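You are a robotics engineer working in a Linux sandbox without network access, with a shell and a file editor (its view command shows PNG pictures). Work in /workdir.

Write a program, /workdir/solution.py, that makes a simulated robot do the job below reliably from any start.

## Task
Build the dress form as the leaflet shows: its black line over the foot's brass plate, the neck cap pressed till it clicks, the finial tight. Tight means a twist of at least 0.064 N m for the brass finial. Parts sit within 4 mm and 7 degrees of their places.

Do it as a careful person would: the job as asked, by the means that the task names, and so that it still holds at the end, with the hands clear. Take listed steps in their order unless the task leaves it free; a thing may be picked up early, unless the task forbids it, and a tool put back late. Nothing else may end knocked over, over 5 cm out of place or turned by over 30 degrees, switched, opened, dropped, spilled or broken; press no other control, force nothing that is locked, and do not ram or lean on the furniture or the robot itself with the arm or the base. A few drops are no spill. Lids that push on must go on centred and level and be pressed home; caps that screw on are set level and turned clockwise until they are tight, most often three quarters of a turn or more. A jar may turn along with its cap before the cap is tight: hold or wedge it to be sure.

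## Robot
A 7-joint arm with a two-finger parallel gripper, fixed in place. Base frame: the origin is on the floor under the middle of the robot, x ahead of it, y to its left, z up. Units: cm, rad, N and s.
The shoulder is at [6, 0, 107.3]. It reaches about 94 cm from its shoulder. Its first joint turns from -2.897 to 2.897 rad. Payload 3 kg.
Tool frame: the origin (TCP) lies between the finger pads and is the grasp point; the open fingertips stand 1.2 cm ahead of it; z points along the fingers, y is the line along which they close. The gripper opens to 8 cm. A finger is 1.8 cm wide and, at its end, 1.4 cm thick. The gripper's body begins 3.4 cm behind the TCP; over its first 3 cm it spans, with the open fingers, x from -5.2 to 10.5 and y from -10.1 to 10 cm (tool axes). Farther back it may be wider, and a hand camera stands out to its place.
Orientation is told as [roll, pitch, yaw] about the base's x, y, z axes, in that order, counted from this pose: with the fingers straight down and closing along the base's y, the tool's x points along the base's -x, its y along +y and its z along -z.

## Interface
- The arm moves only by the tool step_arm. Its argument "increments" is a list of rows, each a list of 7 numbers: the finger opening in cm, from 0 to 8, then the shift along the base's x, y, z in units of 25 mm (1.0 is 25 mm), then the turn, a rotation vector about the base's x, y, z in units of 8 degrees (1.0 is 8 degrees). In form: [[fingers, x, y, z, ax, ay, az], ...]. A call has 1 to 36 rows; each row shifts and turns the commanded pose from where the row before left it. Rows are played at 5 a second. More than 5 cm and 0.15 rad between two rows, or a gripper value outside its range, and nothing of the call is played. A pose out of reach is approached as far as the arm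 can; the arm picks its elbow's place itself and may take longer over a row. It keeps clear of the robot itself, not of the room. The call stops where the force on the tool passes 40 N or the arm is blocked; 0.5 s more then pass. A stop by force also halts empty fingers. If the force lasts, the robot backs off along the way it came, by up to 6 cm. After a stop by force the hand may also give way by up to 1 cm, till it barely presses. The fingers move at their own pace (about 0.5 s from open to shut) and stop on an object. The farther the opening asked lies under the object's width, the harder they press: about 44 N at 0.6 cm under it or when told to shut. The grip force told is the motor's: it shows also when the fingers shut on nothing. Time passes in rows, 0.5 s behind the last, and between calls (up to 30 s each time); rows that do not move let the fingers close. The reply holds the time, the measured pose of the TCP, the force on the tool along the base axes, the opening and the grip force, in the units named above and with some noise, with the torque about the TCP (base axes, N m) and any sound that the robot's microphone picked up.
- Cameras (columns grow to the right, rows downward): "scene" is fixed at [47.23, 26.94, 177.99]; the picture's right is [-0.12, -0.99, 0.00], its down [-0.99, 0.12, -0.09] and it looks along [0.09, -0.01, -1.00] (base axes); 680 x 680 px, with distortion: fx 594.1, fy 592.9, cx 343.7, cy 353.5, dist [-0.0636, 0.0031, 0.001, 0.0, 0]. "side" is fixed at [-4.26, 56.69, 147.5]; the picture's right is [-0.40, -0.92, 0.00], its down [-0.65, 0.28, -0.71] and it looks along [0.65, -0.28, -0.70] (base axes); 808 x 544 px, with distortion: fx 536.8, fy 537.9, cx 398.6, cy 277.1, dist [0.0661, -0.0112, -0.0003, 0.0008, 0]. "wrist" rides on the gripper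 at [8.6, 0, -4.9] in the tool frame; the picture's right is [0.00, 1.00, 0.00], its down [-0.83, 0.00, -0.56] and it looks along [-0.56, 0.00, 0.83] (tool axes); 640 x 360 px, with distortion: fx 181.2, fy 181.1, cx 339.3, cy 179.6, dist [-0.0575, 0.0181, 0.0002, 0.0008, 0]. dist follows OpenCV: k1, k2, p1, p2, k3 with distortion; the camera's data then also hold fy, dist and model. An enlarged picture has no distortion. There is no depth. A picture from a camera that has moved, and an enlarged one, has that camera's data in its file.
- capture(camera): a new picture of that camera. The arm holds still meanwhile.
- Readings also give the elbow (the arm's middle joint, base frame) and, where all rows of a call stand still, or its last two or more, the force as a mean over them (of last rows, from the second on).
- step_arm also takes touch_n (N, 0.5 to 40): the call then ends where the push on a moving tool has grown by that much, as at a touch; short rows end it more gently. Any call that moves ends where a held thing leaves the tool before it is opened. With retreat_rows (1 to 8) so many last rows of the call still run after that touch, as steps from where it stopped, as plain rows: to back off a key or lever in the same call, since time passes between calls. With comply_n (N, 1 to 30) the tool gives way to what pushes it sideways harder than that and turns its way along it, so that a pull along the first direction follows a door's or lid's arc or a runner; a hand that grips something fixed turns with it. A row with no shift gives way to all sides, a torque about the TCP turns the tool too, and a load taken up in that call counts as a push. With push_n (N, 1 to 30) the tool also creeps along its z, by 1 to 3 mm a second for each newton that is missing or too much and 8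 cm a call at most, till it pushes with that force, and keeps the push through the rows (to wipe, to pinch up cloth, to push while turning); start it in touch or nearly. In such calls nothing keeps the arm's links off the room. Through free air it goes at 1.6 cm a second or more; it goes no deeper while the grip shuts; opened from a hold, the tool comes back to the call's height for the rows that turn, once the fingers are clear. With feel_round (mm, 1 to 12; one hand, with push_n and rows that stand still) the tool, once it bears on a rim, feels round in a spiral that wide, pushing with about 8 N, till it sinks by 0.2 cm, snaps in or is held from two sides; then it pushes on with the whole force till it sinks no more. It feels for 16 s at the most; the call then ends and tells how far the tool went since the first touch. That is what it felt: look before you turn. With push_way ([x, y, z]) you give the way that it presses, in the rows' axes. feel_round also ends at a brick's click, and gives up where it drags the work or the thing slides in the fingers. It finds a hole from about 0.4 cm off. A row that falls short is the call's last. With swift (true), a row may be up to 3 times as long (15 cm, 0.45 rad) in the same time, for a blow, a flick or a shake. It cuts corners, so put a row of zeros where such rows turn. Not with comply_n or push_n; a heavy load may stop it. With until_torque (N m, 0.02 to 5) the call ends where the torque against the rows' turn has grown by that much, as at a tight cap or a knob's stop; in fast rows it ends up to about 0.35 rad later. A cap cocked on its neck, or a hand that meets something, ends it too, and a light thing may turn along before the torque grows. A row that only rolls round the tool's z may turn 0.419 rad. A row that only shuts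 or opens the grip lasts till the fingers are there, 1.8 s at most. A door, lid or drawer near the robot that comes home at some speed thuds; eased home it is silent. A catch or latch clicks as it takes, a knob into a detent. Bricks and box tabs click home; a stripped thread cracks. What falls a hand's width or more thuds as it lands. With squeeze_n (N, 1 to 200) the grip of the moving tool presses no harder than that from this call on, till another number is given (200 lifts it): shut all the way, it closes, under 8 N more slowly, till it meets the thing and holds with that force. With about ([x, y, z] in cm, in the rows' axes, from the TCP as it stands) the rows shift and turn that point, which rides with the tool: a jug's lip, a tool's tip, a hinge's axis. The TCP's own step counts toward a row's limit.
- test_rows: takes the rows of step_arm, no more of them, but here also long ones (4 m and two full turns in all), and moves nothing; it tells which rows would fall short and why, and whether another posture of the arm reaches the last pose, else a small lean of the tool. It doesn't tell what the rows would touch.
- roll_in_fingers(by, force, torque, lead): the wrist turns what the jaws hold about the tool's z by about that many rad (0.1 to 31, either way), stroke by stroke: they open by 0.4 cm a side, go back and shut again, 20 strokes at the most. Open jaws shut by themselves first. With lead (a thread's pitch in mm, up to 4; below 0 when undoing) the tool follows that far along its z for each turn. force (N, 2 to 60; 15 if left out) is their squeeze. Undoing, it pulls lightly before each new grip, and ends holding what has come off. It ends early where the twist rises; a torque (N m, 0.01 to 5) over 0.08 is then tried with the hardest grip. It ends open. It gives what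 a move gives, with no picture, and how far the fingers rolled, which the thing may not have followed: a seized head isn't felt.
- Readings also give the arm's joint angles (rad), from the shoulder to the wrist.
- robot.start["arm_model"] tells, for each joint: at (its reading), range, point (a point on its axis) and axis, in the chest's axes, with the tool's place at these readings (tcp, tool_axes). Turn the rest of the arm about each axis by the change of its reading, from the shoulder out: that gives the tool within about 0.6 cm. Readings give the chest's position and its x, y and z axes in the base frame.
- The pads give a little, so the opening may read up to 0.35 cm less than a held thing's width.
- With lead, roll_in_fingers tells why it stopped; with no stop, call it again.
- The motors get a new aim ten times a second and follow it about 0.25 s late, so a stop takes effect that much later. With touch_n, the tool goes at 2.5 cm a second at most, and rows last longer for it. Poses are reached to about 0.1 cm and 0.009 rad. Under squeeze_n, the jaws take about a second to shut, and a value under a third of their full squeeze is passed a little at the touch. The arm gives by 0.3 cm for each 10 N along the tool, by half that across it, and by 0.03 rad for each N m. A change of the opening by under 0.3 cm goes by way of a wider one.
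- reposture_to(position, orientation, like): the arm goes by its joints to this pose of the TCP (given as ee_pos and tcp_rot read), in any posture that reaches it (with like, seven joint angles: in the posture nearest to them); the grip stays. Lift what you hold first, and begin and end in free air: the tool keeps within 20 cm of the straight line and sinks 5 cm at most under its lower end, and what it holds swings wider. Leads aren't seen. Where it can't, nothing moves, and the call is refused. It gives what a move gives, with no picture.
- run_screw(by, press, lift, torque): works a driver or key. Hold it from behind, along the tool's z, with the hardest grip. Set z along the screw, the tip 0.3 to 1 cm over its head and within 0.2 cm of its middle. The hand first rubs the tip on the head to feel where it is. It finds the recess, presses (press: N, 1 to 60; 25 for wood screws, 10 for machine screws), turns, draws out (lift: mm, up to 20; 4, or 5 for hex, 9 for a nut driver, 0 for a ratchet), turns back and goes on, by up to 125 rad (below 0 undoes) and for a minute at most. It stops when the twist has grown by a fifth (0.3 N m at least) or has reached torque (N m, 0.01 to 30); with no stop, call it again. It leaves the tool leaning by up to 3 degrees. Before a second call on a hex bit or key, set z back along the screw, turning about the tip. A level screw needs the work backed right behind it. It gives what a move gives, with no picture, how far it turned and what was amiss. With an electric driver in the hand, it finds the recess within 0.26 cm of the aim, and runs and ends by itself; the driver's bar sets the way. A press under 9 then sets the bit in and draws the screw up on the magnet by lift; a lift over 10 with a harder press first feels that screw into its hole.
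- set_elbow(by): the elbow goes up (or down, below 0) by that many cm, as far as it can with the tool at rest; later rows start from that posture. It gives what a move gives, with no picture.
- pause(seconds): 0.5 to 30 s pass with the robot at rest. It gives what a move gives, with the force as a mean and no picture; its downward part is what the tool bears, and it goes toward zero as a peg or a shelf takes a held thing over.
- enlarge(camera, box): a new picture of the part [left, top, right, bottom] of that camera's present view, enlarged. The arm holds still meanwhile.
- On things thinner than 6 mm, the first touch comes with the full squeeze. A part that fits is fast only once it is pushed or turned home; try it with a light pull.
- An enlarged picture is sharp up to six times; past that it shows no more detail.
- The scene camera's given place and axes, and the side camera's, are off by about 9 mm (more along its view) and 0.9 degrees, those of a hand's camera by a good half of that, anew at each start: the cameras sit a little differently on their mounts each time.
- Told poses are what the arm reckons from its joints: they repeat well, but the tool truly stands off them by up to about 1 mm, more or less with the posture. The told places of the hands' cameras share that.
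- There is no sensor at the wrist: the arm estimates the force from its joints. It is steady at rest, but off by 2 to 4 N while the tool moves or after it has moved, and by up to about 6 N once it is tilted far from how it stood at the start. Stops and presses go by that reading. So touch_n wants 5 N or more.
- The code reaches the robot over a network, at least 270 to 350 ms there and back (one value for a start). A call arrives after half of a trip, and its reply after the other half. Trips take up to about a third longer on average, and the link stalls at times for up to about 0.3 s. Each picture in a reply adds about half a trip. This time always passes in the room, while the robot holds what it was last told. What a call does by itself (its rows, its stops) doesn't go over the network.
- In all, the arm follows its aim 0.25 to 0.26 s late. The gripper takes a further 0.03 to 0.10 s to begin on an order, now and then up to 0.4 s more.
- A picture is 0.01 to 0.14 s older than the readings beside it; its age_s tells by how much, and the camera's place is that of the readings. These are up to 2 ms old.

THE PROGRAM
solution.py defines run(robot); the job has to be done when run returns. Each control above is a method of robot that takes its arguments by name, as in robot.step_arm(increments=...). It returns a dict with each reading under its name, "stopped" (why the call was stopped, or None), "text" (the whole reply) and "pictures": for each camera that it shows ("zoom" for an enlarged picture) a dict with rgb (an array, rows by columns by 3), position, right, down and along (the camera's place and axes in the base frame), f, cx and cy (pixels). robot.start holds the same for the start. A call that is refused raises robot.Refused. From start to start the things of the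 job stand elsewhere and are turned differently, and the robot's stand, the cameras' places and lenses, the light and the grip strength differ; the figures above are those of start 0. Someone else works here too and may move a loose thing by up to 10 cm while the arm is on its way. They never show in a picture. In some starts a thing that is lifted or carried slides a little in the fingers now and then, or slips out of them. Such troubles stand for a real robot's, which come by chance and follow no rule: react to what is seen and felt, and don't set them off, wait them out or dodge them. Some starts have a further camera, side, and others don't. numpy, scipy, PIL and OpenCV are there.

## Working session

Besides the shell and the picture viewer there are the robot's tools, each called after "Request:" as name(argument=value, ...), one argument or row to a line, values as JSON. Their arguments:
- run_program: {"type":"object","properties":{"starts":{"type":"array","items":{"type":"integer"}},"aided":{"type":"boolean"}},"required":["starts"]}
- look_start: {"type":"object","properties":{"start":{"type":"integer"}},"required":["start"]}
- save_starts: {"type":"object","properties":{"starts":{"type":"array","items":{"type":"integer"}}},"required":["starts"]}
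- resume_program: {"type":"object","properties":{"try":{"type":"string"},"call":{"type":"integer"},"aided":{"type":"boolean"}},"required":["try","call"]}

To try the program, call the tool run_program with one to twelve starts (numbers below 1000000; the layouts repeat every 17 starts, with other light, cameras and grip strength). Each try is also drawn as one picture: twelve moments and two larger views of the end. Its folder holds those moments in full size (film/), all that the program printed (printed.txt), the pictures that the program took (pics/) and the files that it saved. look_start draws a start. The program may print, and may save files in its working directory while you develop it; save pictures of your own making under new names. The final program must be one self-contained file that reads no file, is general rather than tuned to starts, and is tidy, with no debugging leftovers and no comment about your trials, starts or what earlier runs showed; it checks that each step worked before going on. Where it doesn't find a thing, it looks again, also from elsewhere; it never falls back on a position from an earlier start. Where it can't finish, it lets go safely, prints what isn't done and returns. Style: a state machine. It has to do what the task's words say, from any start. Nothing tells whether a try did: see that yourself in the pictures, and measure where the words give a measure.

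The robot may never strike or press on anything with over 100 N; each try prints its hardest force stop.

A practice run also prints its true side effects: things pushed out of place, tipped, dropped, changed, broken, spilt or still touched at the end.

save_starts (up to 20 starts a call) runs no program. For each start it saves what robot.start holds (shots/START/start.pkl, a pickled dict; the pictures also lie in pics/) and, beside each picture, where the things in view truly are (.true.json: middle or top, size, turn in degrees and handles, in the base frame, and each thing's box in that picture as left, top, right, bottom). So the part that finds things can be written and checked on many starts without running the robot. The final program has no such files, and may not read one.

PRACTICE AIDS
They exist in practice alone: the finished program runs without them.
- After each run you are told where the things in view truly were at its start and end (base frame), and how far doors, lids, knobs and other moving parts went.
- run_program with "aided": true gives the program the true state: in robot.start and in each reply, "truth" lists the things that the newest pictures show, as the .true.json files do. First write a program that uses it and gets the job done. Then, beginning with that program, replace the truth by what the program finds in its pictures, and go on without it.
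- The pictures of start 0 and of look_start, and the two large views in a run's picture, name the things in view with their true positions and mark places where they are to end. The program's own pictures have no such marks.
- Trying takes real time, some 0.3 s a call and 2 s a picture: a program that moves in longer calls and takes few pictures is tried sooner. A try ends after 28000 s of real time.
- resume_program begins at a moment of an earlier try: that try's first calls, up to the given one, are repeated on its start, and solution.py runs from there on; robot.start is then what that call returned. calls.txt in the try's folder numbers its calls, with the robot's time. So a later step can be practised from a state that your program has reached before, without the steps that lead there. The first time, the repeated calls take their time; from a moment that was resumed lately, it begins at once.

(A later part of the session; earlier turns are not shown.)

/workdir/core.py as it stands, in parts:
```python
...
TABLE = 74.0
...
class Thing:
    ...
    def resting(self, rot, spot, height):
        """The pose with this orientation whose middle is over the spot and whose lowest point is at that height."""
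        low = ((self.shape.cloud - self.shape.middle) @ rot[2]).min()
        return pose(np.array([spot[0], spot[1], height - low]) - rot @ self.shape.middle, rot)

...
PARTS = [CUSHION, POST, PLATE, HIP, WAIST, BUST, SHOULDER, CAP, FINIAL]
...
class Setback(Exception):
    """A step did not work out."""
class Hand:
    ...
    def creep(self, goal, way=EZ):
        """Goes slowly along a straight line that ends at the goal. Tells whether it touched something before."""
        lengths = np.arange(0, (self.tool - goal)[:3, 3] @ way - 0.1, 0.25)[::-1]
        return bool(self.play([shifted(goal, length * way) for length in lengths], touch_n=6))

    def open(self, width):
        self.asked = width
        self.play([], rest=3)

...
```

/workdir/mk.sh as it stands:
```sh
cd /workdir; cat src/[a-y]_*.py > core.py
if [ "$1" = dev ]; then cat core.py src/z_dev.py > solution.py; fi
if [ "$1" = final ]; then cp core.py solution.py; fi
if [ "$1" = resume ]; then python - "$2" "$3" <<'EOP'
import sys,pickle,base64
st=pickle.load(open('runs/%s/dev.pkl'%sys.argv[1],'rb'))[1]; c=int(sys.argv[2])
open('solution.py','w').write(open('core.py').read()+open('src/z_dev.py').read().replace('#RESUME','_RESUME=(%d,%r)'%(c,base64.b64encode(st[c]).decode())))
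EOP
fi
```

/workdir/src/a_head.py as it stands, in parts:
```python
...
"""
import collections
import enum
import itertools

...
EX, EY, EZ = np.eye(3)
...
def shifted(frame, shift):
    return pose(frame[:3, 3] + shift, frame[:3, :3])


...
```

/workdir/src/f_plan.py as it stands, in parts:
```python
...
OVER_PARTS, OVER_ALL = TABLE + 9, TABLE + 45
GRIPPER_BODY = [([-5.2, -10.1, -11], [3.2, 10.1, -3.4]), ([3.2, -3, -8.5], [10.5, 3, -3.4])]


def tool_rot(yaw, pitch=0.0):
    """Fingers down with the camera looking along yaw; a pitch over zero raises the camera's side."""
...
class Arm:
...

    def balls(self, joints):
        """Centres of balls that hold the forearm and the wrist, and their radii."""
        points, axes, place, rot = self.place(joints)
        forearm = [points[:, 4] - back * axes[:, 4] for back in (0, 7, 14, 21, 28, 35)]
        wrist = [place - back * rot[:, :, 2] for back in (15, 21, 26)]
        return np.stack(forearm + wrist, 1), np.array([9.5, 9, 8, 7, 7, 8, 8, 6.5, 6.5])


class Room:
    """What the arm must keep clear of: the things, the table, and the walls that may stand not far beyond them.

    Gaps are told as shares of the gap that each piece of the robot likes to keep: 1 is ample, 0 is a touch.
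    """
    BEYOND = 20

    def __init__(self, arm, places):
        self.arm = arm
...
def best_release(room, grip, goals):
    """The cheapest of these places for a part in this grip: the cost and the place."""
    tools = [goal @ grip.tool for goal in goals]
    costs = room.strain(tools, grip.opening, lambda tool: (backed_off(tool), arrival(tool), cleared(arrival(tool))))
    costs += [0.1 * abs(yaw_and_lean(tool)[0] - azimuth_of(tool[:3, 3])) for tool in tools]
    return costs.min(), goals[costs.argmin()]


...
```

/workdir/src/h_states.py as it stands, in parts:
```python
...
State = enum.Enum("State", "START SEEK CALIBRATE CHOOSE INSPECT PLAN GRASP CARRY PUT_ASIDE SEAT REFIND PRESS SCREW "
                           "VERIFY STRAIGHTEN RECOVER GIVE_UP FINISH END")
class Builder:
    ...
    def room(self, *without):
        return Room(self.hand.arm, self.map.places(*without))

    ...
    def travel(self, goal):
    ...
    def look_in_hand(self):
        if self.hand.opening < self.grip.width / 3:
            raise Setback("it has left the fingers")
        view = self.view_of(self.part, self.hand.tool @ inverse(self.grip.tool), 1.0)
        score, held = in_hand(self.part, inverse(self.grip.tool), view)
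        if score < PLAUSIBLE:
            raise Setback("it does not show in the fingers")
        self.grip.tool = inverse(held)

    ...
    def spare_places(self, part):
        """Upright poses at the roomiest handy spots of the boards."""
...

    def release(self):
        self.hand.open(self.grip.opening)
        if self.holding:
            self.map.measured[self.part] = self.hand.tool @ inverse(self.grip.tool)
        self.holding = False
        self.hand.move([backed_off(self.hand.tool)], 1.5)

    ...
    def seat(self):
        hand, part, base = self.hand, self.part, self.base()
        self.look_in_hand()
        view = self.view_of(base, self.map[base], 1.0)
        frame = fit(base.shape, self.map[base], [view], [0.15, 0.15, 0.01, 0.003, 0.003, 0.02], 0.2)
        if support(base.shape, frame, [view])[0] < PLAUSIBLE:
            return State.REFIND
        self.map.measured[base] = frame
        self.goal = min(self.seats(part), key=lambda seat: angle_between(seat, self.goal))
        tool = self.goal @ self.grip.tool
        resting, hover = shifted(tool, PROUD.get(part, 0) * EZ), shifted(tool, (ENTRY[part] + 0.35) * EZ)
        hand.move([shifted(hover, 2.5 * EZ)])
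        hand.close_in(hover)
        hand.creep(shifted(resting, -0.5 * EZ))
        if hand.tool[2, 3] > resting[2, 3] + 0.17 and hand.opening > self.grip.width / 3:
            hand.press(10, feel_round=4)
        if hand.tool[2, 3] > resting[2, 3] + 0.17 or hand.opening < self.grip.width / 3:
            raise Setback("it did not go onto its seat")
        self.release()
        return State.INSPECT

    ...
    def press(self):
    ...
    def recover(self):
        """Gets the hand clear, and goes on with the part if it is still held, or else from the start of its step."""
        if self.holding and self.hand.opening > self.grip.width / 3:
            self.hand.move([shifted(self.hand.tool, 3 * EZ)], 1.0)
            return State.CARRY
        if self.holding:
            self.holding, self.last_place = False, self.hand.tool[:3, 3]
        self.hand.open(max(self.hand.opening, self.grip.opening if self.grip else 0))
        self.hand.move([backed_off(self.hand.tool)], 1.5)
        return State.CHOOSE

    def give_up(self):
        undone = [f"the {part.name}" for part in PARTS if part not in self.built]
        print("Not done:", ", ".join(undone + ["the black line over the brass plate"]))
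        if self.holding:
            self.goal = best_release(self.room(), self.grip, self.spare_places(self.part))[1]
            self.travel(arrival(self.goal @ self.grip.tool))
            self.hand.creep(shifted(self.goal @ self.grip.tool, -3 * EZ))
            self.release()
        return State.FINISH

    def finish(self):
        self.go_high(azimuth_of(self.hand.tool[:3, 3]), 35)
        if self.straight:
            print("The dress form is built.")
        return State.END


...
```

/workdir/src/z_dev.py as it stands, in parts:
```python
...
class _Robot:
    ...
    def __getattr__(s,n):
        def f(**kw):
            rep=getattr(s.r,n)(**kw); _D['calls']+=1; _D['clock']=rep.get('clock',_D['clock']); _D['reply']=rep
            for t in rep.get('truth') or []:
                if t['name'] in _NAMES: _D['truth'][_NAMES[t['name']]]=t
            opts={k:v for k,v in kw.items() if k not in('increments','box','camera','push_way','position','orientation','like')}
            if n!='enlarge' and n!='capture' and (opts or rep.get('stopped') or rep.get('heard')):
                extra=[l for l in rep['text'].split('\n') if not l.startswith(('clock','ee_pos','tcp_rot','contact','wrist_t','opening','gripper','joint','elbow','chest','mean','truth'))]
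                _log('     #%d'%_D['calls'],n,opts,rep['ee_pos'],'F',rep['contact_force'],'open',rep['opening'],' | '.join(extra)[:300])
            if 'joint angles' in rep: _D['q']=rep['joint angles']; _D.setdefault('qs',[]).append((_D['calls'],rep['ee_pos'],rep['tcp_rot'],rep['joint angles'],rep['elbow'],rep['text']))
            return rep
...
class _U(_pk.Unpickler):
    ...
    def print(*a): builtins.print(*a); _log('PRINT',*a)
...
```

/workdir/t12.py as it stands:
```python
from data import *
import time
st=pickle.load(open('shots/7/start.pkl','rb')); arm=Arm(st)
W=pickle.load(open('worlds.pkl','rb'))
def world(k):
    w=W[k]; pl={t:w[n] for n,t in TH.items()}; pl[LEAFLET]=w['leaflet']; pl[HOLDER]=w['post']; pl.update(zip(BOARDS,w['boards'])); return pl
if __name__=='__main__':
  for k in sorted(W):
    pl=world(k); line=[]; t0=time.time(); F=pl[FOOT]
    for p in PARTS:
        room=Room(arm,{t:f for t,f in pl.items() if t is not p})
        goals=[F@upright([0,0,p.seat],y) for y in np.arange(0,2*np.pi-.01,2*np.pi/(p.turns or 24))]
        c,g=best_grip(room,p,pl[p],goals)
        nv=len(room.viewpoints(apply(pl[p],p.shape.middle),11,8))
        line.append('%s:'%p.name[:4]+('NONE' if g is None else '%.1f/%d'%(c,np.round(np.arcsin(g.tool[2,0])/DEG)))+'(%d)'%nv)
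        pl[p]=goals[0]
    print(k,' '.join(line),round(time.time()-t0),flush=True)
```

```bash
cd /workdir && python - <<'EOF'
s=open('src/f_plan.py').read()
old=s[s.index('    def balls(self, joints):'):s.index('class Room:')]
new='''    def balls(self, joints):
        """Centres of balls that hold the forearm, which bulges to the left, and the wrist; and their radii."""
        points, axes, place, rot = self.place(joints)
        forearm = [points[:, 4] - back * axes[:, 4] + left * axes[:, 5] for back, left, _ in FOREARM]
        wrist = [place - back * rot[:, :, 2] for back, _ in WRIST]
        return np.stack(forearm + wrist, 1), np.array([ball[-1] for ball in FOREARM + WRIST])


'''
s=s.replace(old,new)
s=s.replace('''[10.5, 3, -3.4])]
''','''[10.5, 3, -3.4])]
FOREARM = [(0, 7.5, 8), (0, 1, 7.5), (7, 7, 7.5), (7, 1, 7), (14, 5.5, 7.5), (14, 0.5, 7), (21, 1.5, 8.5), (28, 0, 8), (35, 0, 8.5)]
WRIST = [(15, 8), (21, 7), (26, 7)]
''')
open('src/f_plan.py','w').write(s)
s=open('src/h_states.py').read()
s=s.replace('''        if hand.tool[2, 3] > resting[2, 3] + 0.17 and hand.opening > self.grip.width / 3:
            hand.press(10, feel_round=4)
        if hand.tool[2, 3] > resting[2, 3] + 0.17 or hand.opening < self.grip.width / 3:
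''','''        for options in ({}, {"feel_round": 4}):
            if hand.tool[2, 3] > resting[2, 3] + 0.17 and self.still_held():
                hand.press(10, **options)
        if hand.tool[2, 3] > resting[2, 3] + 0.17 or not self.still_held():
''')
s=s.replace('''        if self.hand.opening < self.grip.width / 3:
            raise Setback("it has left''','''        if not self.still_held():
            raise Setback("it has left''')
s=s.replace("        if self.holding and self.hand.opening > self.grip.width / 3:","        if self.still_held():")
s=s.replace('''    def release(self):
''','''    def still_held(self):
        return self.holding and self.hand.opening > self.grip.width / 3

    def release(self):
''')
old=s[s.index('    def give_up(self):'):s.index('    def finish(self):')]
new='''    def give_up(self):
        """Tells what is not done, and sets a held part down: on a free spot if it can, else where it is."""
        undone = [f"the {part.name}" for part in PARTS if part not in self.built]
        print("Not done:", ", ".join(undone + ["the black line over the brass plate"]))
        if self.still_held():
            with contextlib.suppress(Setback):
                spot = best_release(self.room(), self.grip, self.spare_places(self.part))[1]
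                self.travel(shifted(spot @ self.grip.tool, 4 * EZ))
            self.hand.creep(shifted(self.hand.tool, (TABLE - self.hand.tool[2, 3]) * EZ))
            self.release()
        self.holding = False
        return State.FINISH

'''
s=s.replace(old,new)
open('src/h_states.py','w').write(s)
s=open('src/a_head.py').read()
s=s.replace("import collections\n","import collections\nimport contextlib\n")
open('src/a_head.py','w').write(s)
s=open('src/z_dev.py').read()
s=s.replace("and (opts or rep.get('stopped') or rep.get('heard')):","and (opts or rep.get('stopped') or rep.get('heard') or 'leant' in rep['text']):")
s=s.replace("'mean','truth'))]","'mean','truth','hardest','joints'))]")
open('src/z_dev.py','w').write(s)
s=open('t12.py').read()
s=s.replace("11,8))","11,None))")
open('t12.py','w').write(s)
EOF
sh mk.sh dev; python t12.py
```

```text
0 pin :1.2/0(131) post:0.1/0(159) oval:0.1/0(152) hip :0.4/0(116) wais:0.1/0(158) bust:1.1/-12(126) shou:2.1/-24(46) neck:0.0/0(141) fini:2.6/36(17) 7
1 pin :0.0/0(144) post:0.1/0(151) oval:0.3/0(155) hip :NONE(39) wais:0.1/0(115) bust:1.0/-12(53) shou:1.0/-12(46) neck:0.1/0(138) fini:1.8/24(50) 8
2 pin :0.0/0(128) post:0.0/0(162) oval:0.0/0(121) hip :0.9/12(110) wais:1.7/24(85) bust:1.7/24(34) shou:0.0/0(142) neck:2.8/36(51) fini:2.2/24(45) 6
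3 pin :1.7/0(120) post:0.1/0(158) oval:0.3/0(152) hip :0.1/0(100) wais:0.1/0(156) bust:0.1/0(143) shou:0.2/0(111) neck:NONE(21) fini:0.0/0(100) 7
4 pin :1.6/-12(138) post:0.1/0(154) oval:0.6/0(139) hip :0.4/0(154) wais:0.1/0(160) bust:0.1/0(144) shou:2.7/36(33) neck:2.2/-24(39) fini:0.0/0(58) 6
5 pin :0.0/0(139) post:0.1/0(165) oval:0.6/0(133) hip :1.0/12(104) wais:0.3/0(141) bust:0.1/0(159) shou:0.1/0(131) neck:0.0/0(95) fini:0.0/0(119) 6
6 pin :1.2/0(139) post:0.0/0(163) oval:0.0/0(155) hip :0.2/0(160) wais:0.0/0(147) bust:0.0/0(147) shou:1.5/12(48) neck:2.9/36(22) fini:4.1/36(22) 6
7 pin :0.0/0(132) post:0.1/0(166) oval:0.1/0(145) hip :0.1/0(115) wais:0.1/0(136) bust:0.1/0(112) shou:0.1/0(160) neck:0.0/0(111) fini:0.0/0(136) 7
8 pin :1.2/0(135) post:0.1/0(155) oval:0.3/0(155) hip :2.4/-36(42) wais:0.1/0(110) bust:0.1/0(151) shou:0.4/0(116) neck:NONE(64) fini:0.7/0(88) 6
9 pin :1.2/0(136) post:0.0/0(163) oval:0.0/0(163) hip :1.4/-12(54) wais:0.2/0(142) bust:1.0/12(128) shou:0.1/0(143) neck:1.4/12(141) fini:1.8/24(22) 5
10 pin :1.5/24(140) post:0.1/0(165) oval:0.3/0(79) hip :0.1/0(113) wais:0.1/0(157) bust:0.1/0(143) shou:1.6/12(42) neck:1.4/-12(93) fini:1.7/24(84) 8
11 pin :1.2/0(137) post:0.1/0(166) oval:0.1/0(159) hip :0.1/0(146) wais:1.1/-12(123) bust:0.3/0(124) shou:0.1/0(145) neck:1.8/0(108) fini:0.0/0(134) 7
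12 pin :0.2/0(140) post:0.1/0(163) oval:0.7/0(125) hip :1.8/24(44) wais:0.1/0(157) bust:1.1/12(130) shou:0.1/0(109) neck:0.0/0(115) fini:0.0/0(109) 7
13 pin :1.3/12(100) post:0.1/0(160) oval:0.3/0(146) hip :0.2/0(160) wais:0.1/0(157) bust:1.0/0(103) shou:0.4/0(84) neck:1.7/-12(142) fini:3.6/36(5) 7
14 pin :1.2/0(143) post:0.1/0(156) oval:0.1/0(145) hip :0.2/0(162) wais:1.4/-12(42) bust:1.5/12(108) shou:0.1/0(125) neck:1.8/0(53) fini:0.0/0(131) 8
15 pin :0.0/0(136) post:0.0/0(163) oval:0.0/0(154) hip :0.1/0(110) wais:0.0/0(152) bust:0.0/0(136) shou:0.0/0(140) neck:5.3/36(30) fini:0.0/0(69) 7
16 pin :1.2/0(140) post:0.1/0(166) oval:0.1/0(155) hip :0.4/0(112) wais:0.4/0(160) bust:0.8/0(99) shou:0.2/0(120) neck:1.8/0(51) fini:5.6/-72(133) 6
```

Request:
run_program(
  starts=[121,122,123,125,127,132,134,135],
  aided=true,
)

```text
start 121: the program ran to its end; ended at 992 s after 410 calls; force stops 0; side effects: none; picture: runs/018_start121/film.png
truly, at the start (base frame, cm): dress form foot middle [49.6, 27.8, 75.2], turned 24.0 degrees; pin cushion middle [39.9, 19.6, 74.9], turned -115.0 degrees; turned post middle [36.2, 38.0, 79.6], turned -41.0 degrees; oval plate middle [25.2, 57.0, 76.2], turned -79.0 degrees; hip section middle [85.4, 2.9, 78.1], turned 175.0 degrees; waist section middle [27.7, 24.8, 78.0], turned 5.0 degrees; bust section middle [72.8, -4.6, 77.9], turned 152.0 degrees; shoulder section middle [42.1, 47.5, 78.1], turned -54.0 degrees; neck cap middle [55.8, 16.4, 75.9], turned -118.0 degrees; brass finial middle [66.1, 22.0, 76.2], turned -19.0 degrees; dress form parts board middle [30.2, 43.3, 75.2], turned -41.0 degrees; dress form leaflet middle [69.0, 44.5, 87.3], turned -48.0 degrees
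truly, at the end (base frame, cm): dress form foot middle [49.6, 27.8, 75.2], turned 24.0 degrees; pin cushion middle [49.6, 27.8, 77.3], turned -91.0 degrees; turned post middle [49.7, 27.8, 79.5], turned -155.0 degrees; oval plate middle [49.7, 27.8, 84.0], turned -157.0 degrees; hip section middle [49.6, 28.0, 86.9], turned 21.0 degrees; waist section middle [49.6, 27.8, 91.6], turned 22.0 degrees; bust section middle [49.8, 27.4, 96.0], turned 24.0 degrees; shoulder section middle [49.7, 27.7, 100.4], turned 24.0 degrees; neck cap middle [49.7, 27.8, 104.0], turned 102.0 degrees; brass finial middle [49.7, 27.8, 105.7], turned 111.0 degrees
The dress form is built.
real 1745 s, clock 992, calls 410

start 122: the program ran to its end; ended at 1019 s after 465 calls; force stops 0; side effects: none; picture: runs/018_start122/film.png
truly, at the start (base frame, cm): dress form foot middle [52.2, 20.2, 75.2], turned -42.0 degrees; pin cushion middle [47.7, 39.9, 75.7], turned -115.0 degrees; turned post middle [40.1, 34.4, 79.6], turned -45.0 degrees; oval plate middle [15.7, 42.7, 76.2], turned -56.0 degrees; hip section middle [83.2, -0.1, 78.2], turned 37.0 degrees; waist section middle [29.3, 40.1, 78.1], turned 2.0 degrees; bust section middle [72.0, 8.5, 77.9], turned 40.0 degrees; shoulder section middle [33.3, 59.0, 78.1], turned -95.0 degrees; neck cap middle [56.9, 10.7, 75.6], turned -108.0 degrees; brass finial middle [58.2, -10.7, 75.4], turned 176.0 degrees; dress form parts board middle [71.2, 3.3, 74.4], turned -45.0 degrees
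truly, at the end (base frame, cm): dress form foot middle [52.2, 20.2, 75.2], turned -42.0 degrees; pin cushion middle [52.5, 19.9, 77.3], turned -134.0 degrees; turned post middle [58.8, 37.4, 74.9], turned 50.0 degrees; oval plate middle [15.7, 42.7, 76.2], turned -56.0 degrees; hip section middle [83.2, -0.1, 78.2], turned 37.0 degrees; waist section middle [39.4, 47.4, 78.1], turned 60.0 degrees; bust section middle [72.0, 8.5, 77.9], turned 40.0 degrees; shoulder section middle [33.3, 59.0, 78.1], turned -94.0 degrees; neck cap middle [71.3, -11.8, 75.9], turned 71.0 degrees; brass finial middle [58.2, -10.7, 75.4], turned 176.0 degrees
pin cushion, carry: the arm was stopped: stopped in row 15: the held thing left the tool; the commanded pose is now the measured one
pin cushion, carry: it has left the fingers
post, carry: the arm was stopped: stopped in row 14: the held thing left the tool; the commanded pose is now the measured one
Not done: the post, the oval plate, the hip section, the waist section, the bust section, the shoulder section, the neck cap, the finial, the black line over the brass plate
real 1518 s, clock 1018, calls 465

start 123: the program ran to its end; ended at 868 s after 388 calls; force stops 0; side effects: none; picture: runs/018_start123/film.png
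truly, at the start (base frame, cm): dress form foot middle [30.2, 52.9, 75.2], turned -65.0 degrees; pin cushion middle [12.5, 56.5, 75.7], turned 152.0 degrees; turned post middle [11.9, 63.8, 79.6], turned -46.0 degrees; oval plate middle [-5.6, 54.5, 75.4], turned -51.0 degrees; hip section middle [52.4, 28.3, 78.2], turned 60.0 degrees; waist section middle [2.2, 61.2, 78.1], turned 50.0 degrees; bust section middle [47.7, 16.0, 77.9], turned 178.0 degrees; shoulder section middle [15.8, 83.7, 77.8], turned 178.0 degrees; neck cap middle [58.9, 47.1, 75.1], turned -14.0 degrees; brass finial middle [26.0, 38.6, 75.4], turned 167.0 degrees; dress form parts board middle [46.0, 29.8, 74.4], turned -46.0 degrees; dress form leaflet middle [43.6, 69.1, 87.3], turned -45.0 degrees
truly, at the end (base frame, cm): dress form foot middle [30.2, 52.9, 75.2], turned -65.0 degrees; pin cushion middle [30.3, 53.0, 77.3], turned 117.0 degrees; turned post middle [30.2, 53.0, 79.5], turned -65.0 degrees; oval plate middle [30.2, 52.9, 84.0], turned -65.0 degrees; hip section middle [30.4, 53.0, 86.9], turned -67.0 degrees; waist section middle [30.3, 53.0, 91.6], turned -68.0 degrees; bust section middle [29.9, 52.8, 96.0], turned -67.0 degrees; shoulder section middle [30.2, 52.9, 100.4], turned -66.0 degrees; neck cap middle [30.3, 53.0, 104.2], turned -64.0 degrees; brass finial middle [30.3, 53.0, 105.8], turned 136.0 degrees
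The dress form is built.
real 1623 s, clock 868, calls 388

start 125: the program ran to its end; ended at 831 s after 407 calls; force stops 0; side effects: none; picture: runs/018_start125/film.png
truly, at the start (base frame, cm): dress form foot middle [58.5, 36.3, 75.2], turned 59.0 degrees; pin cushion middle [40.7, 59.7, 75.7], turned 1.0 degrees; turned post middle [43.6, 45.0, 79.6], turned -45.0 degrees; oval plate middle [34.7, 34.0, 76.2], turned 166.0 degrees; hip section middle [58.5, 5.8, 77.8], turned -36.0 degrees; waist section middle [48.5, 52.9, 78.1], turned 57.0 degrees; bust section middle [45.4, 19.8, 77.1], turned 11.0 degrees; shoulder section middle [42.2, 70.6, 77.7], turned -43.0 degrees; neck cap middle [84.8, 4.1, 75.9], turned 155.0 degrees; brass finial middle [74.8, 31.9, 76.2], turned -123.0 degrees; dress form parts board middle [38.0, 50.7, 75.2], turned -45.0 degrees
truly, at the end (base frame, cm): dress form foot middle [58.5, 36.3, 75.2], turned 59.0 degrees; pin cushion middle [58.4, 36.3, 77.3], turned -30.0 degrees; turned post middle [58.5, 36.2, 79.5], turned -121.0 degrees; oval plate middle [58.4, 36.2, 84.0], turned -121.0 degrees; hip section middle [58.3, 36.3, 86.9], turned 59.0 degrees; waist section middle [58.4, 36.3, 91.6], turned 59.0 degrees; bust section middle [45.4, 19.8, 77.1], turned 11.0 degrees; shoulder section middle [42.2, 70.6, 77.7], turned -43.0 degrees; neck cap middle [85.8, 10.9, 75.8], turned -65.0 degrees; brass finial middle [71.2, 17.6, 76.2], turned -153.0 degrees
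neck cap, carry: the arm was stopped: stopped in row 14: the held thing left the tool; the commanded pose is now the measured one
waist section, inspect: it is not where it was thought to be
waist section, seek: it found no way there; nothing moved
waist section, inspect: it is not where it was thought to be
waist section, seek: it found no way there; nothing moved
Not done: the waist section, the bust section, the shoulder section, the neck cap, the finial, the black line over the brass plate
real 1303 s, clock 831, calls 405

start 127: the program ran to its end; ended at 991 s after 434 calls; force stops 0; side effects: none; picture: runs/018_start127/film.png
truly, at the start (base frame, cm): dress form foot middle [41.2, 40.7, 75.2], turned -36.0 degrees; pin cushion middle [27.6, 60.7, 75.7], turned -102.0 degrees; turned post middle [36.6, 59.2, 79.6], turned -45.0 degrees; oval plate middle [10.9, 63.4, 76.2], turned 174.0 degrees; hip section middle [81.8, 18.8, 78.0], turned -123.0 degrees; waist section middle [22.2, 70.0, 78.1], turned 83.0 degrees; bust section middle [61.3, 24.4, 77.9], turned 83.0 degrees; shoulder section middle [43.9, 67.5, 78.1], turned 131.0 degrees; neck cap middle [55.3, 52.5, 75.1], turned 39.0 degrees; brass finial middle [70.5, 40.0, 76.2], turned -1.0 degrees; dress form parts board middle [67.0, 25.0, 74.4], turned -36.0 degrees
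truly, at the end (base frame, cm): dress form foot middle [41.2, 40.8, 75.2], turned -36.0 degrees; pin cushion middle [41.2, 40.8, 77.3], turned 132.0 degrees; turned post middle [41.2, 40.8, 79.5], turned 145.0 degrees; oval plate middle [41.2, 40.8, 84.0], turned -36.0 degrees; hip section middle [41.3, 41.0, 86.9], turned -38.0 degrees; waist section middle [41.3, 40.9, 91.6], turned -38.0 degrees; bust section middle [41.0, 40.5, 96.0], turned -36.0 degrees; shoulder section middle [41.2, 40.7, 100.4], turned -35.0 degrees; neck cap middle [41.3, 40.8, 104.0], turned -134.0 degrees; brass finial middle [41.3, 40.8, 105.7], turned 22.0 degrees
hip section, inspect: no clear way
The dress form is built.
real 1733 s, clock 991, calls 434

start 132: the program ran to its end; ended at 986 s after 431 calls; force stops 0; side effects: none; picture: runs/018_start132/film.png
truly, at the start (base frame, cm): dress form foot middle [39.8, 22.4, 75.2], turned 173.0 degrees; pin cushion middle [22.9, 28.9, 75.4], turned -153.0 degrees; turned post middle [33.0, 41.5, 79.6], turned -45.0 degrees; oval plate middle [10.4, 51.4, 76.2], turned 53.0 degrees; hip section middle [63.0, 23.4, 78.2], turned 49.0 degrees; waist section middle [31.0, 51.1, 78.1], turned 169.0 degrees; bust section middle [47.4, 36.0, 77.1], turned 123.0 degrees; shoulder section middle [38.3, 63.8, 77.3], turned -151.0 degrees; neck cap middle [75.9, 11.1, 75.9], turned 84.0 degrees; brass finial middle [89.0, 12.3, 75.4], turned 160.0 degrees; dress form leaflet middle [63.5, 49.0, 87.3], turned -43.0 degrees; dress form parts board middle [27.4, 47.2, 75.2], turned -45.0 degrees; dress form parts board middle [64.3, 8.9, 74.4], turned -39.0 degrees
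truly, at the end (base frame, cm): dress form foot middle [39.8, 22.4, 75.2], turned 173.0 degrees; pin cushion middle [39.7, 22.4, 77.3], turned -163.0 degrees; turned post middle [39.8, 22.4, 79.5], turned 175.0 degrees; oval plate middle [39.8, 22.4, 84.0], turned -7.0 degrees; hip section middle [39.8, 22.2, 86.9], turned 172.0 degrees; waist section middle [39.8, 22.3, 91.6], turned 171.0 degrees; bust section middle [39.9, 22.7, 96.0], turned 173.0 degrees; shoulder section middle [39.9, 22.5, 100.4], turned 173.0 degrees; neck cap middle [39.9, 22.4, 104.0], turned 154.0 degrees; brass finial middle [39.9, 22.4, 105.7], turned 51.0 degrees
The dress form is built.
real 1704 s, clock 986, calls 431

start 134: the program ran to its end; ended at 931 s after 404 calls; force stops 0; side effects: none; picture: runs/018_start134/film.png
truly, at the start (base frame, cm): dress form foot middle [45.2, 36.4, 75.2], turned -127.0 degrees; pin cushion middle [37.9, 25.6, 74.9], turned 42.0 degrees; turned post middle [36.9, 51.9, 79.6], turned -47.0 degrees; oval plate middle [16.7, 62.2, 76.2], turned 46.0 degrees; hip section middle [63.0, 2.9, 78.0], turned -114.0 degrees; waist section middle [25.5, 43.9, 78.1], turned -121.0 degrees; bust section middle [70.9, 31.5, 77.9], turned 170.0 degrees; shoulder section middle [30.9, 63.7, 78.1], turned -12.0 degrees; neck cap middle [57.1, 42.0, 75.1], turned 40.0 degrees; brass finial middle [43.0, 21.2, 75.4], turned 177.0 degrees; dress form parts board middle [31.4, 57.8, 75.2], turned -47.0 degrees
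truly, at the end (base frame, cm): dress form foot middle [45.2, 36.4, 75.2], turned -127.0 degrees; pin cushion middle [45.3, 36.4, 77.3], turned 124.0 degrees; turned post middle [45.2, 36.4, 79.5], turned -128.0 degrees; oval plate middle [45.2, 36.4, 84.0], turned -126.0 degrees; hip section middle [45.4, 36.3, 86.9], turned -127.0 degrees; waist section middle [45.3, 36.4, 91.6], turned -127.0 degrees; bust section middle [45.0, 36.7, 96.0], turned -126.0 degrees; shoulder section middle [45.2, 36.5, 100.4], turned -127.0 degrees; neck cap middle [45.3, 36.4, 104.2], turned 18.0 degrees; brass finial middle [45.3, 36.4, 105.8], turned 171.0 degrees
The dress form is built.
real 1589 s, clock 931, calls 404

start 135: the program ran to its end; ended at 112 s after 56 calls; force stops 0; side effects: none; picture: runs/018_start135/film.png
truly, at the start (base frame, cm): dress form foot middle [58.4, 26.2, 75.2], turned 73.0 degrees; pin cushion middle [33.1, 39.3, 75.7], turned -164.0 degrees; turned post middle [47.2, 41.5, 79.6], turned -45.0 degrees; oval plate middle [54.7, 40.5, 76.2], turned 53.0 degrees; hip section middle [84.6, 7.9, 78.2], turned -132.0 degrees; waist section middle [33.6, 54.2, 78.1], turned -77.0 degrees; bust section middle [50.5, 14.5, 77.1], turned -63.0 degrees; shoulder section middle [50.0, 61.1, 77.9], turned 13.0 degrees; neck cap middle [75.4, -4.9, 75.9], turned -59.0 degrees; brass finial middle [59.1, -1.3, 75.1], turned -48.0 degrees; dress form parts board middle [41.5, 47.2, 75.2], turned -45.0 degrees
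truly, at the end (base frame, cm): dress form foot middle [58.4, 26.2, 75.2], turned 73.0 degrees; pin cushion middle [37.8, 42.5, 75.7], turned -164.0 degrees; turned post middle [47.2, 41.5, 79.6], turned -45.0 degrees; oval plate middle [54.7, 40.5, 76.2], turned 53.0 degrees; hip section middle [84.6, 7.9, 78.2], turned -132.0 degrees; waist section middle [33.6, 54.2, 78.1], turned -77.0 degrees; bust section middle [50.5, 14.5, 77.1], turned -63.0 degrees; shoulder section middle [50.0, 61.1, 77.9], turned 13.0 degrees; neck cap middle [75.4, -4.9, 75.9], turned -59.0 degrees; brass finial middle [59.1, -1.3, 75.1], turned -48.0 degrees; dress form parts board middle [41.5, 47.2, 75.2], turned -45.0 degrees
pin cushion, grasp: it is no longer where it was measured
pin cushion, recover: 8.01 is not a number from 0 to 8
pin cushion, recover: 8.01 is not a number from 0 to 8
pin cushion, recover: 8.01 is not a number from 0 to 8
pin cushion, recover: 8.01 is not a number from 0 to 8
pin cushion, recover: 8.01 is not a number from 0 to 8
pin cushion, recover: 8.01 is not a number from 0 to 8
pin cushion, recover: 8.01 is not a number from 0 to 8
pin cushion, recover: 8.01 is not a number from 0 to 8
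pin cushion, recover: 8.01 is not a number from 0 to 8
pin cushion, recover: 8.01 is not a number from 0 to 8
pin cushion, recover: 8.01 is not a number from 0 to 8
pin cushion, recover: 8.01 is not a number from 0 to 8
Not done: the pin cushion, the post, the oval plate, the hip section, the waist section, the bust section, the shoulder section, the neck cap, the finial, the black line over the brass plate
pin cushion, finish: 8.01 is not a number from 0 to 8
real 175 s, clock 106, calls 43
```

```bash
cd /workdir && for s in 123 134; do echo $s; awk '/PRESS neck/{f=1} f' runs/018_start$s/log.txt | cut -c1-210 | grep -v -E "creep|touch_n|CHOOSE|PLAN|in_hand|fit grasp"; done; grep -l leant runs/018*/log.txt
```

```text
123
== #283 t=535 real 911 PRESS neck cap  j3 0.32 dq 0.33 
     #291 step_arm {'squeeze_n': 40} [30.63, 53.2, 104.48] F [0.0, 0.1, 0.7] open 2.81 
     #292 step_arm {'push_n': 24} [30.73, 53.33, 103.84] F [0.1, -0.7, 23.7] open 2.81 
     #293 step_arm {'push_n': 30} [30.79, 53.41, 103.26] F [0.1, -0.4, 30.7] open 2.81 
== #296 t=561 real 967 INSPECT neck cap  j3 0.02 dq 0.02 
   recognise neck cap 0.89 [0.89] moved [-0.01  0.01 -0.04] err [ 0.16  0.11 -0.06] yaw 0.0 tilt 0.6/0 cpu 0.1
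   recognise neck cap 0.91 [0.94 0.88] moved [ 0.03 -0.05  0.05] err [ 0.18  0.05 -0.01] yaw 0.0 tilt 1.0/0 cpu 0.2
== #300 t=567 real 977 PRESS neck cap  j3 0.02 dq 0.02 
     #306 step_arm {'squeeze_n': 40} [30.53, 53.08, 104.41] F [0.6, 0.2, 2.3] open 2.81 
     #307 step_arm {'push_n': 24} [30.66, 53.18, 102.99] F [0.8, -0.6, 19.5] open 2.77 
     #308 step_arm {'push_n': 30} [30.74, 53.26, 102.36] F [-0.5, -0.7, 29.3] open 2.59 
== #311 t=590 real 1021 INSPECT neck cap  j3 0.05 dq 0.05 
   recognise neck cap 0.92 [0.92] moved [-0.08  0.01 -0.07] err [ 0.11  0.07 -0.08] yaw 0.0 tilt 0.7/0 cpu 0.1
   recognise neck cap 0.92 [0.95 0.89] moved [ 0.03 -0.07  0.07] err [ 0.14 -0.   -0.01] yaw 0.0 tilt 0.9/0 cpu 0.2
== #315 t=596 real 1030 INSPECT finial  j3 0.05 dq 0.05 
   recognise finial 0.93 [0.93] moved [ 0.13  0.07 -0.28] err [ 0.27 -0.02 -0.02] yaw 0.0 tilt 0.5/0 cpu 0.1
   recognise finial 0.88 [0.88 0.87] moved [-0.07  0.05 -0.08] err [ 0.2   0.05 -0.1 ] yaw 0.0 tilt 0.3/0 cpu 0.2
== #319 t=605 real 1044 GRASP finial  j3 -0.16 dq 0.17 grip pitch 0 cost 0.0
     #325 step_arm {'squeeze_n': 40} [26.15, 38.66, 75.75] F [0.5, -0.6, 1.9] open 2.2 
== #326 t=619 real 1063 CARRY finial  j3 -0.05 dq 0.07 
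== #329 t=626 real 1077 SEAT finial  j3 -0.06 dq 0.06 
   fit seat neck cap [0.88] moved [0.02 0.05 0.  ] -0.0 err [ 0.16  0.05 -0.01] yaw 0.0 tilt 0.9/0
== #339 t=638 real 1103 INSPECT finial  j3 -0.03 dq 0.03 
   recognise finial 0.86 [0.86] moved [-0.09 -0.15  0.05] err [ 0.08 -0.04  0.01] yaw 0.0 tilt 1.3/0 cpu 0.1
   recognise finial 0.80 [0.86 0.73] moved [ 0.04  0.1  -0.11] err [ 0.12  0.04 -0.1 ] yaw 0.0 tilt 0.7/0 cpu 0.2
== #343 t=644 real 1113 SCREW finial  j3 -0.11 dq 0.11 
     #349 roll_in_fingers {'by': 8, 'force': 15, 'torque': 0.1, 'lead': 1.0} [30.39, 53.09, 106.69] F [0.8, 0.0, 0.6] open 3.53 fingers rolled: 7.994 | strokes: 4
     #351 roll_in_fingers {'by': 8, 'force': 15, 'torque': 0.1, 'lead': 1.0} [30.34, 53.02, 106.44] F [1.5, 0.0, 1.2] open 3.53 fingers rolled: 7.994 | strokes: 4
     #353 roll_in_fingers {'by': 8, 'force': 15, 'torque': 0.1, 'lead': 1.0} [30.37, 52.97, 106.33] F [0.7, -0.4, 1.9] open 3.53 fingers rolled: 7.994 | strokes: 4
     #355 roll_in_fingers {'by': 8, 'force': 15, 'torque': 0.1, 'lead': 1.0} [30.39, 53.15, 106.2] F [0.5, -0.5, 1.0] open 3.53 fingers rolled: 7.994 | strokes: 4
     #357 roll_in_fingers {'by': 8, 'force': 15, 'torque': 0.1, 'lead': 1.0} [30.51, 53.12, 106.06] F [1.1, -0.1, 0.5] open 3.53 fingers rolled: 6.056 | strokes: 5 | stopped: the twist at the wrist rose to the 
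== #359 t=817 real 1524 INSPECT finial  j3 0.66 dq 0.66 
   recognise finial 0.93 [0.93] moved [-0.01 -0.05 -0.48] err [ 0.31 -0.02  0.02] yaw 0.0 tilt 0.5/0 cpu 0.1
   recognise finial 0.84 [0.85 0.83] moved [-0.14  0.04 -0.11] err [ 0.17  0.01 -0.09] yaw 0.0 tilt 1.1/0 cpu 0.2
== #364 t=825 real 1535 VERIFY finial  j3 0.16 dq 0.16 
   fit turned_in_form shoulder section [0.62 0.71] moved [-0.26 -0.07 -0.01] 5.9 err [ 0.14  0.03 -0.05] yaw 0.6 tilt 0.2/0
   fit turned_in_form bust section [0.46 0.62] moved [-0.12  0.01 -0.  ] 4.3 err [ 0.24  0.09 -0.04] yaw 0.1 tilt 0.1/0
   fit turned_in_form waist section [0.37 0.46] moved [-0.05 -0.06  0.  ] -0.2 err [ 0.18  0.05 -0.05] yaw -2.1 tilt 0.6/0
   fit turned_in_form hip section [0.65 0.58] moved [-0.04 -0.04 -0.01] -2.3 err [ 0.18  0.1  -0.04] yaw -0.2 tilt 0.2/0
   fit turned_in_form oval plate [0.88 0.86] moved [-0.04 -0.01 -0.  ] 0.4 err [0.2  0.09 0.01] yaw 0.6 tilt 0.2/0
== #368 t=832 real 1545 STRAIGHTEN finial  j3 0.00 dq 0.01 
     #374 step_arm {'squeeze_n': 40} [30.55, 53.06, 104.56] F [1.1, -0.3, 1.3] open 2.77 
== #382 t=856 real 1607 VERIFY finial  j3 0.22 dq 0.22 
   fit turned_in_form shoulder section [0.58 0.69] moved [ 0.09 -0.   -0.  ] -2.4 err [ 0.15  0.1  -0.05] yaw 1.1 tilt 0.2/0
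   fit turned_in_form bust section [0.43 0.6 ] moved [0.06 0.03 0.  ] 1.5 err [ 0.23  0.13 -0.03] yaw -0.4 tilt 0.1/0
   fit turned_in_form waist section [0.29 0.62] moved [-0.01 -0.04 -0.01] -1.9 err [ 0.17  0.02 -0.05] yaw 2.0 tilt 0.6/0
   fit turned_in_form hip section [0.5  0.64] moved [ 0.04 -0.04 -0.02] -0.0 err [ 0.21  0.08 -0.06] yaw -0.3 tilt 0.2/0
   fit turned_in_form oval plate [0.84 0.79] moved [ 0.07  0.02 -0.  ] -2.6 err [0.26 0.11 0.01] yaw -0.0 tilt 0.2/0
== #387 t=864 real 1620 FINISH finial  j3 0.02 dq 0.02 
PRINT The dress form is built.
TRUE yaws [('foot', 0), ('post', 0), ('oval', 0), ('hip ', -2), ('wais', -3), ('bust', -2), ('shou', -1)]
134
== #294 t=577 real 903 PRESS neck cap  j3 0.02 dq 0.02 
     #300 step_arm {'squeeze_n': 40} [45.36, 36.63, 104.44] F [0.6, 0.2, -1.2] open 2.74 
     #301 step_arm {'push_n': 24} [45.47, 36.75, 104.19] F [0.4, 0.0, 24.4] open 2.74 
     #302 step_arm {'push_n': 30} [45.5, 36.73, 104.12] F [-0.1, -0.2, 29.4] open 2.74 
== #305 t=599 real 946 INSPECT neck cap  j3 0.14 dq 0.14 
   recognise neck cap 0.90 [0.9] moved [-0.05  0.01 -0.06] err [ 0.   -0.01 -0.03] yaw 0.0 tilt 0.8/0 cpu 0.1
   recognise neck cap 0.88 [0.88 0.88] moved [ 0.   -0.03  0.05] err [ 0.01 -0.03  0.03] yaw 0.0 tilt 0.9/0 cpu 0.2
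== #310 t=607 real 957 PRESS neck cap  j3 0.02 dq 0.03 
     #316 step_arm {'squeeze_n': 40} [45.32, 36.59, 104.48] F [0.5, 0.3, -1.6] open 2.74 
     #317 step_arm {'push_n': 24} [45.45, 36.78, 104.18] F [0.9, -0.6, 23.9] open 2.74 
     #318 step_arm {'push_n': 30} [45.49, 36.75, 104.13] F [1.1, -0.3, 30.3] open 2.74 
== #321 t=631 real 999 INSPECT neck cap  j3 -0.08 dq 0.08 
   recognise neck cap 0.90 [0.9] moved [ 0.03  0.07 -0.03] err [ 0.03  0.04 -0.  ] yaw 0.0 tilt 0.8/0 cpu 0.1
   recognise neck cap 0.89 [0.88 0.9 ] moved [-0.01  0.01  0.01] err [0.04 0.04 0.01] yaw 0.0 tilt 1.0/0 cpu 0.2
== #325 t=637 real 1009 INSPECT finial  j3 0.18 dq 0.20 
   recognise finial 0.90 [0.9] moved [-0.07 -0.08 -0.33] err [ 0.01  0.   -0.03] yaw 0.0 tilt 0.6/0 cpu 0.1
   recognise finial 0.83 [0.88 0.78] moved [ 0.02 -0.02 -0.04] err [ 0.01 -0.02 -0.06] yaw 0.0 tilt 0.5/0 cpu 0.2
== #330 t=648 real 1024 GRASP finial  j3 0.31 dq 0.30 grip pitch 0 cost 0.0
     #336 step_arm {'squeeze_n': 40} [42.9, 21.23, 75.76] F [-0.1, -0.4, -0.2] open 2.16 
== #337 t=664 real 1043 CARRY finial  j3 0.09 dq 0.13 
== #342 t=673 real 1061 SEAT finial  j3 0.15 dq 0.16 
   fit seat neck cap [0.85] moved [ 0.02 -0.    0.  ] 0.0 err [0.06 0.04 0.01] yaw 0.0 tilt 1.0/0
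== #352 t=687 real 1086 INSPECT finial  j3 0.16 dq 0.17 
   recognise finial 0.87 [0.87] moved [-0.06 -0.07  0.03] err [-0.02 -0.04 -0.  ] yaw 0.0 tilt 0.9/0 cpu 0.1
   recognise finial 0.86 [0.9  0.83] moved [ 0.01  0.04 -0.02] err [ 0.01 -0.01 -0.02] yaw 0.0 tilt 1.1/0 cpu 0.2
== #357 t=695 real 1097 SCREW finial  j3 0.04 dq 0.04 
     #364 roll_in_fingers {'by': 8, 'force': 15, 'torque': 0.1, 'lead': 1.0} [45.5, 36.5, 106.67] F [1.0, 1.0, -2.0] open 3.5 fingers rolled: 7.994 | strokes: 4
     #366 roll_in_fingers {'by': 8, 'force': 15, 'torque': 0.1, 'lead': 1.0} [45.33, 36.77, 106.6] F [0.4, -0.6, -1.2] open 3.53 fingers rolled: 7.994 | strokes: 4
     #368 roll_in_fingers {'by': 8, 'force': 15, 'torque': 0.1, 'lead': 1.0} [45.3, 36.59, 106.55] F [0.7, 0.7, -1.3] open 3.53 fingers rolled: 7.994 | strokes: 4
     #370 roll_in_fingers {'by': 8, 'force': 15, 'torque': 0.1, 'lead': 1.0} [45.41, 36.61, 106.45] F [1.0, 0.2, -1.4] open 3.53 fingers rolled: 7.994 | strokes: 4
     #372 roll_in_fingers {'by': 8, 'force': 15, 'torque': 0.1, 'lead': 1.0} [45.44, 36.47, 106.26] F [0.5, -0.6, -1.6] open 3.53 fingers rolled: 6.178 | strokes: 5 | stopped: the twist at the wrist rose to the
== #374 t=876 real 1497 INSPECT finial  j3 0.34 dq 0.34 
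   recognise finial 0.87 [0.87] moved [-0.01 -0.2  -0.49] err [ 0.06 -0.02  0.09] yaw 0.0 tilt 0.2/0 cpu 0.1
   recognise finial 0.85 [0.84 0.86] moved [-0.07  0.04 -0.09] err [-0.    0.02 -0.  ] yaw 0.0 tilt 0.1/0 cpu 0.2
== #380 t=886 real 1509 VERIFY finial  j3 0.04 dq 0.04 
   fit turned_in_form shoulder section [0.62 0.74] moved [-0.08 -0.15  0.01] -0.3 err [-0.01  0.04 -0.  ] yaw -0.7 tilt 0.1/0
   fit turned_in_form bust section [0.31 0.55] moved [-0.05 -0.14  0.01] -4.2 err [ 0.03 -0.02 -0.01] yaw -2.0 tilt 0.6/0
   fit turned_in_form waist section [0.27 0.57] moved [ 0.   -0.03  0.  ] -2.5 err [0.07 0.09 0.  ] yaw 0.1 tilt 0.6/0
   fit turned_in_form hip section [0.61 0.7 ] moved [-0.04 -0.1   0.  ] -1.1 err [ 0.03  0.04 -0.01] yaw 0.4 tilt 0.4/0
   fit turned_in_form oval plate [0.75 0.77] moved [ 0.01 -0.04  0.  ] 0.3 err [0.03 0.04 0.06] yaw -0.1 tilt 0.4/0
== #384 t=894 real 1519 STRAIGHTEN finial  j3 -0.18 dq 0.20 
     #390 step_arm {'squeeze_n': 40} [45.39, 36.6, 104.56] F [0.4, 0.0, -0.1] open 2.8 
== #398 t=919 real 1575 VERIFY finial  j3 0.12 dq 0.12 
   fit turned_in_form shoulder section [0.69 0.66] moved [ 0.05 -0.06  0.  ] -1.3 err [ 0.02 -0.04 -0.  ] yaw -0.0 tilt 0.1/0
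   fit turned_in_form bust section [0.41 0.43] moved [ 0.06 -0.04 -0.  ] 1.6 err [ 0.01 -0.05 -0.01] yaw -1.5 tilt 0.6/0
   fit turned_in_form waist section [0.37 0.53] moved [ 0.07 -0.05 -0.  ] -0.7 err [0.05 0.05 0.  ] yaw -1.6 tilt 0.6/0
   fit turned_in_form hip section [0.65 0.76] moved [ 0.04 -0.06  0.  ] -1.6 err [-0.01 -0.   -0.01] yaw -0.3 tilt 0.4/0
   fit turned_in_form oval plate [0.71 0.85] moved [ 0.04 -0.02  0.  ] 1.0 err [0.07 0.02 0.06] yaw -0.1 tilt 0.4/0
== #403 t=927 real 1587 FINISH finial  j3 0.02 dq 0.02 
PRINT The dress form is built.
TRUE yaws [('foot', 0), ('post', -1), ('oval', 1), ('hip ', 0), ('wais', 0), ('bust', 1), ('shou', 0)]
```

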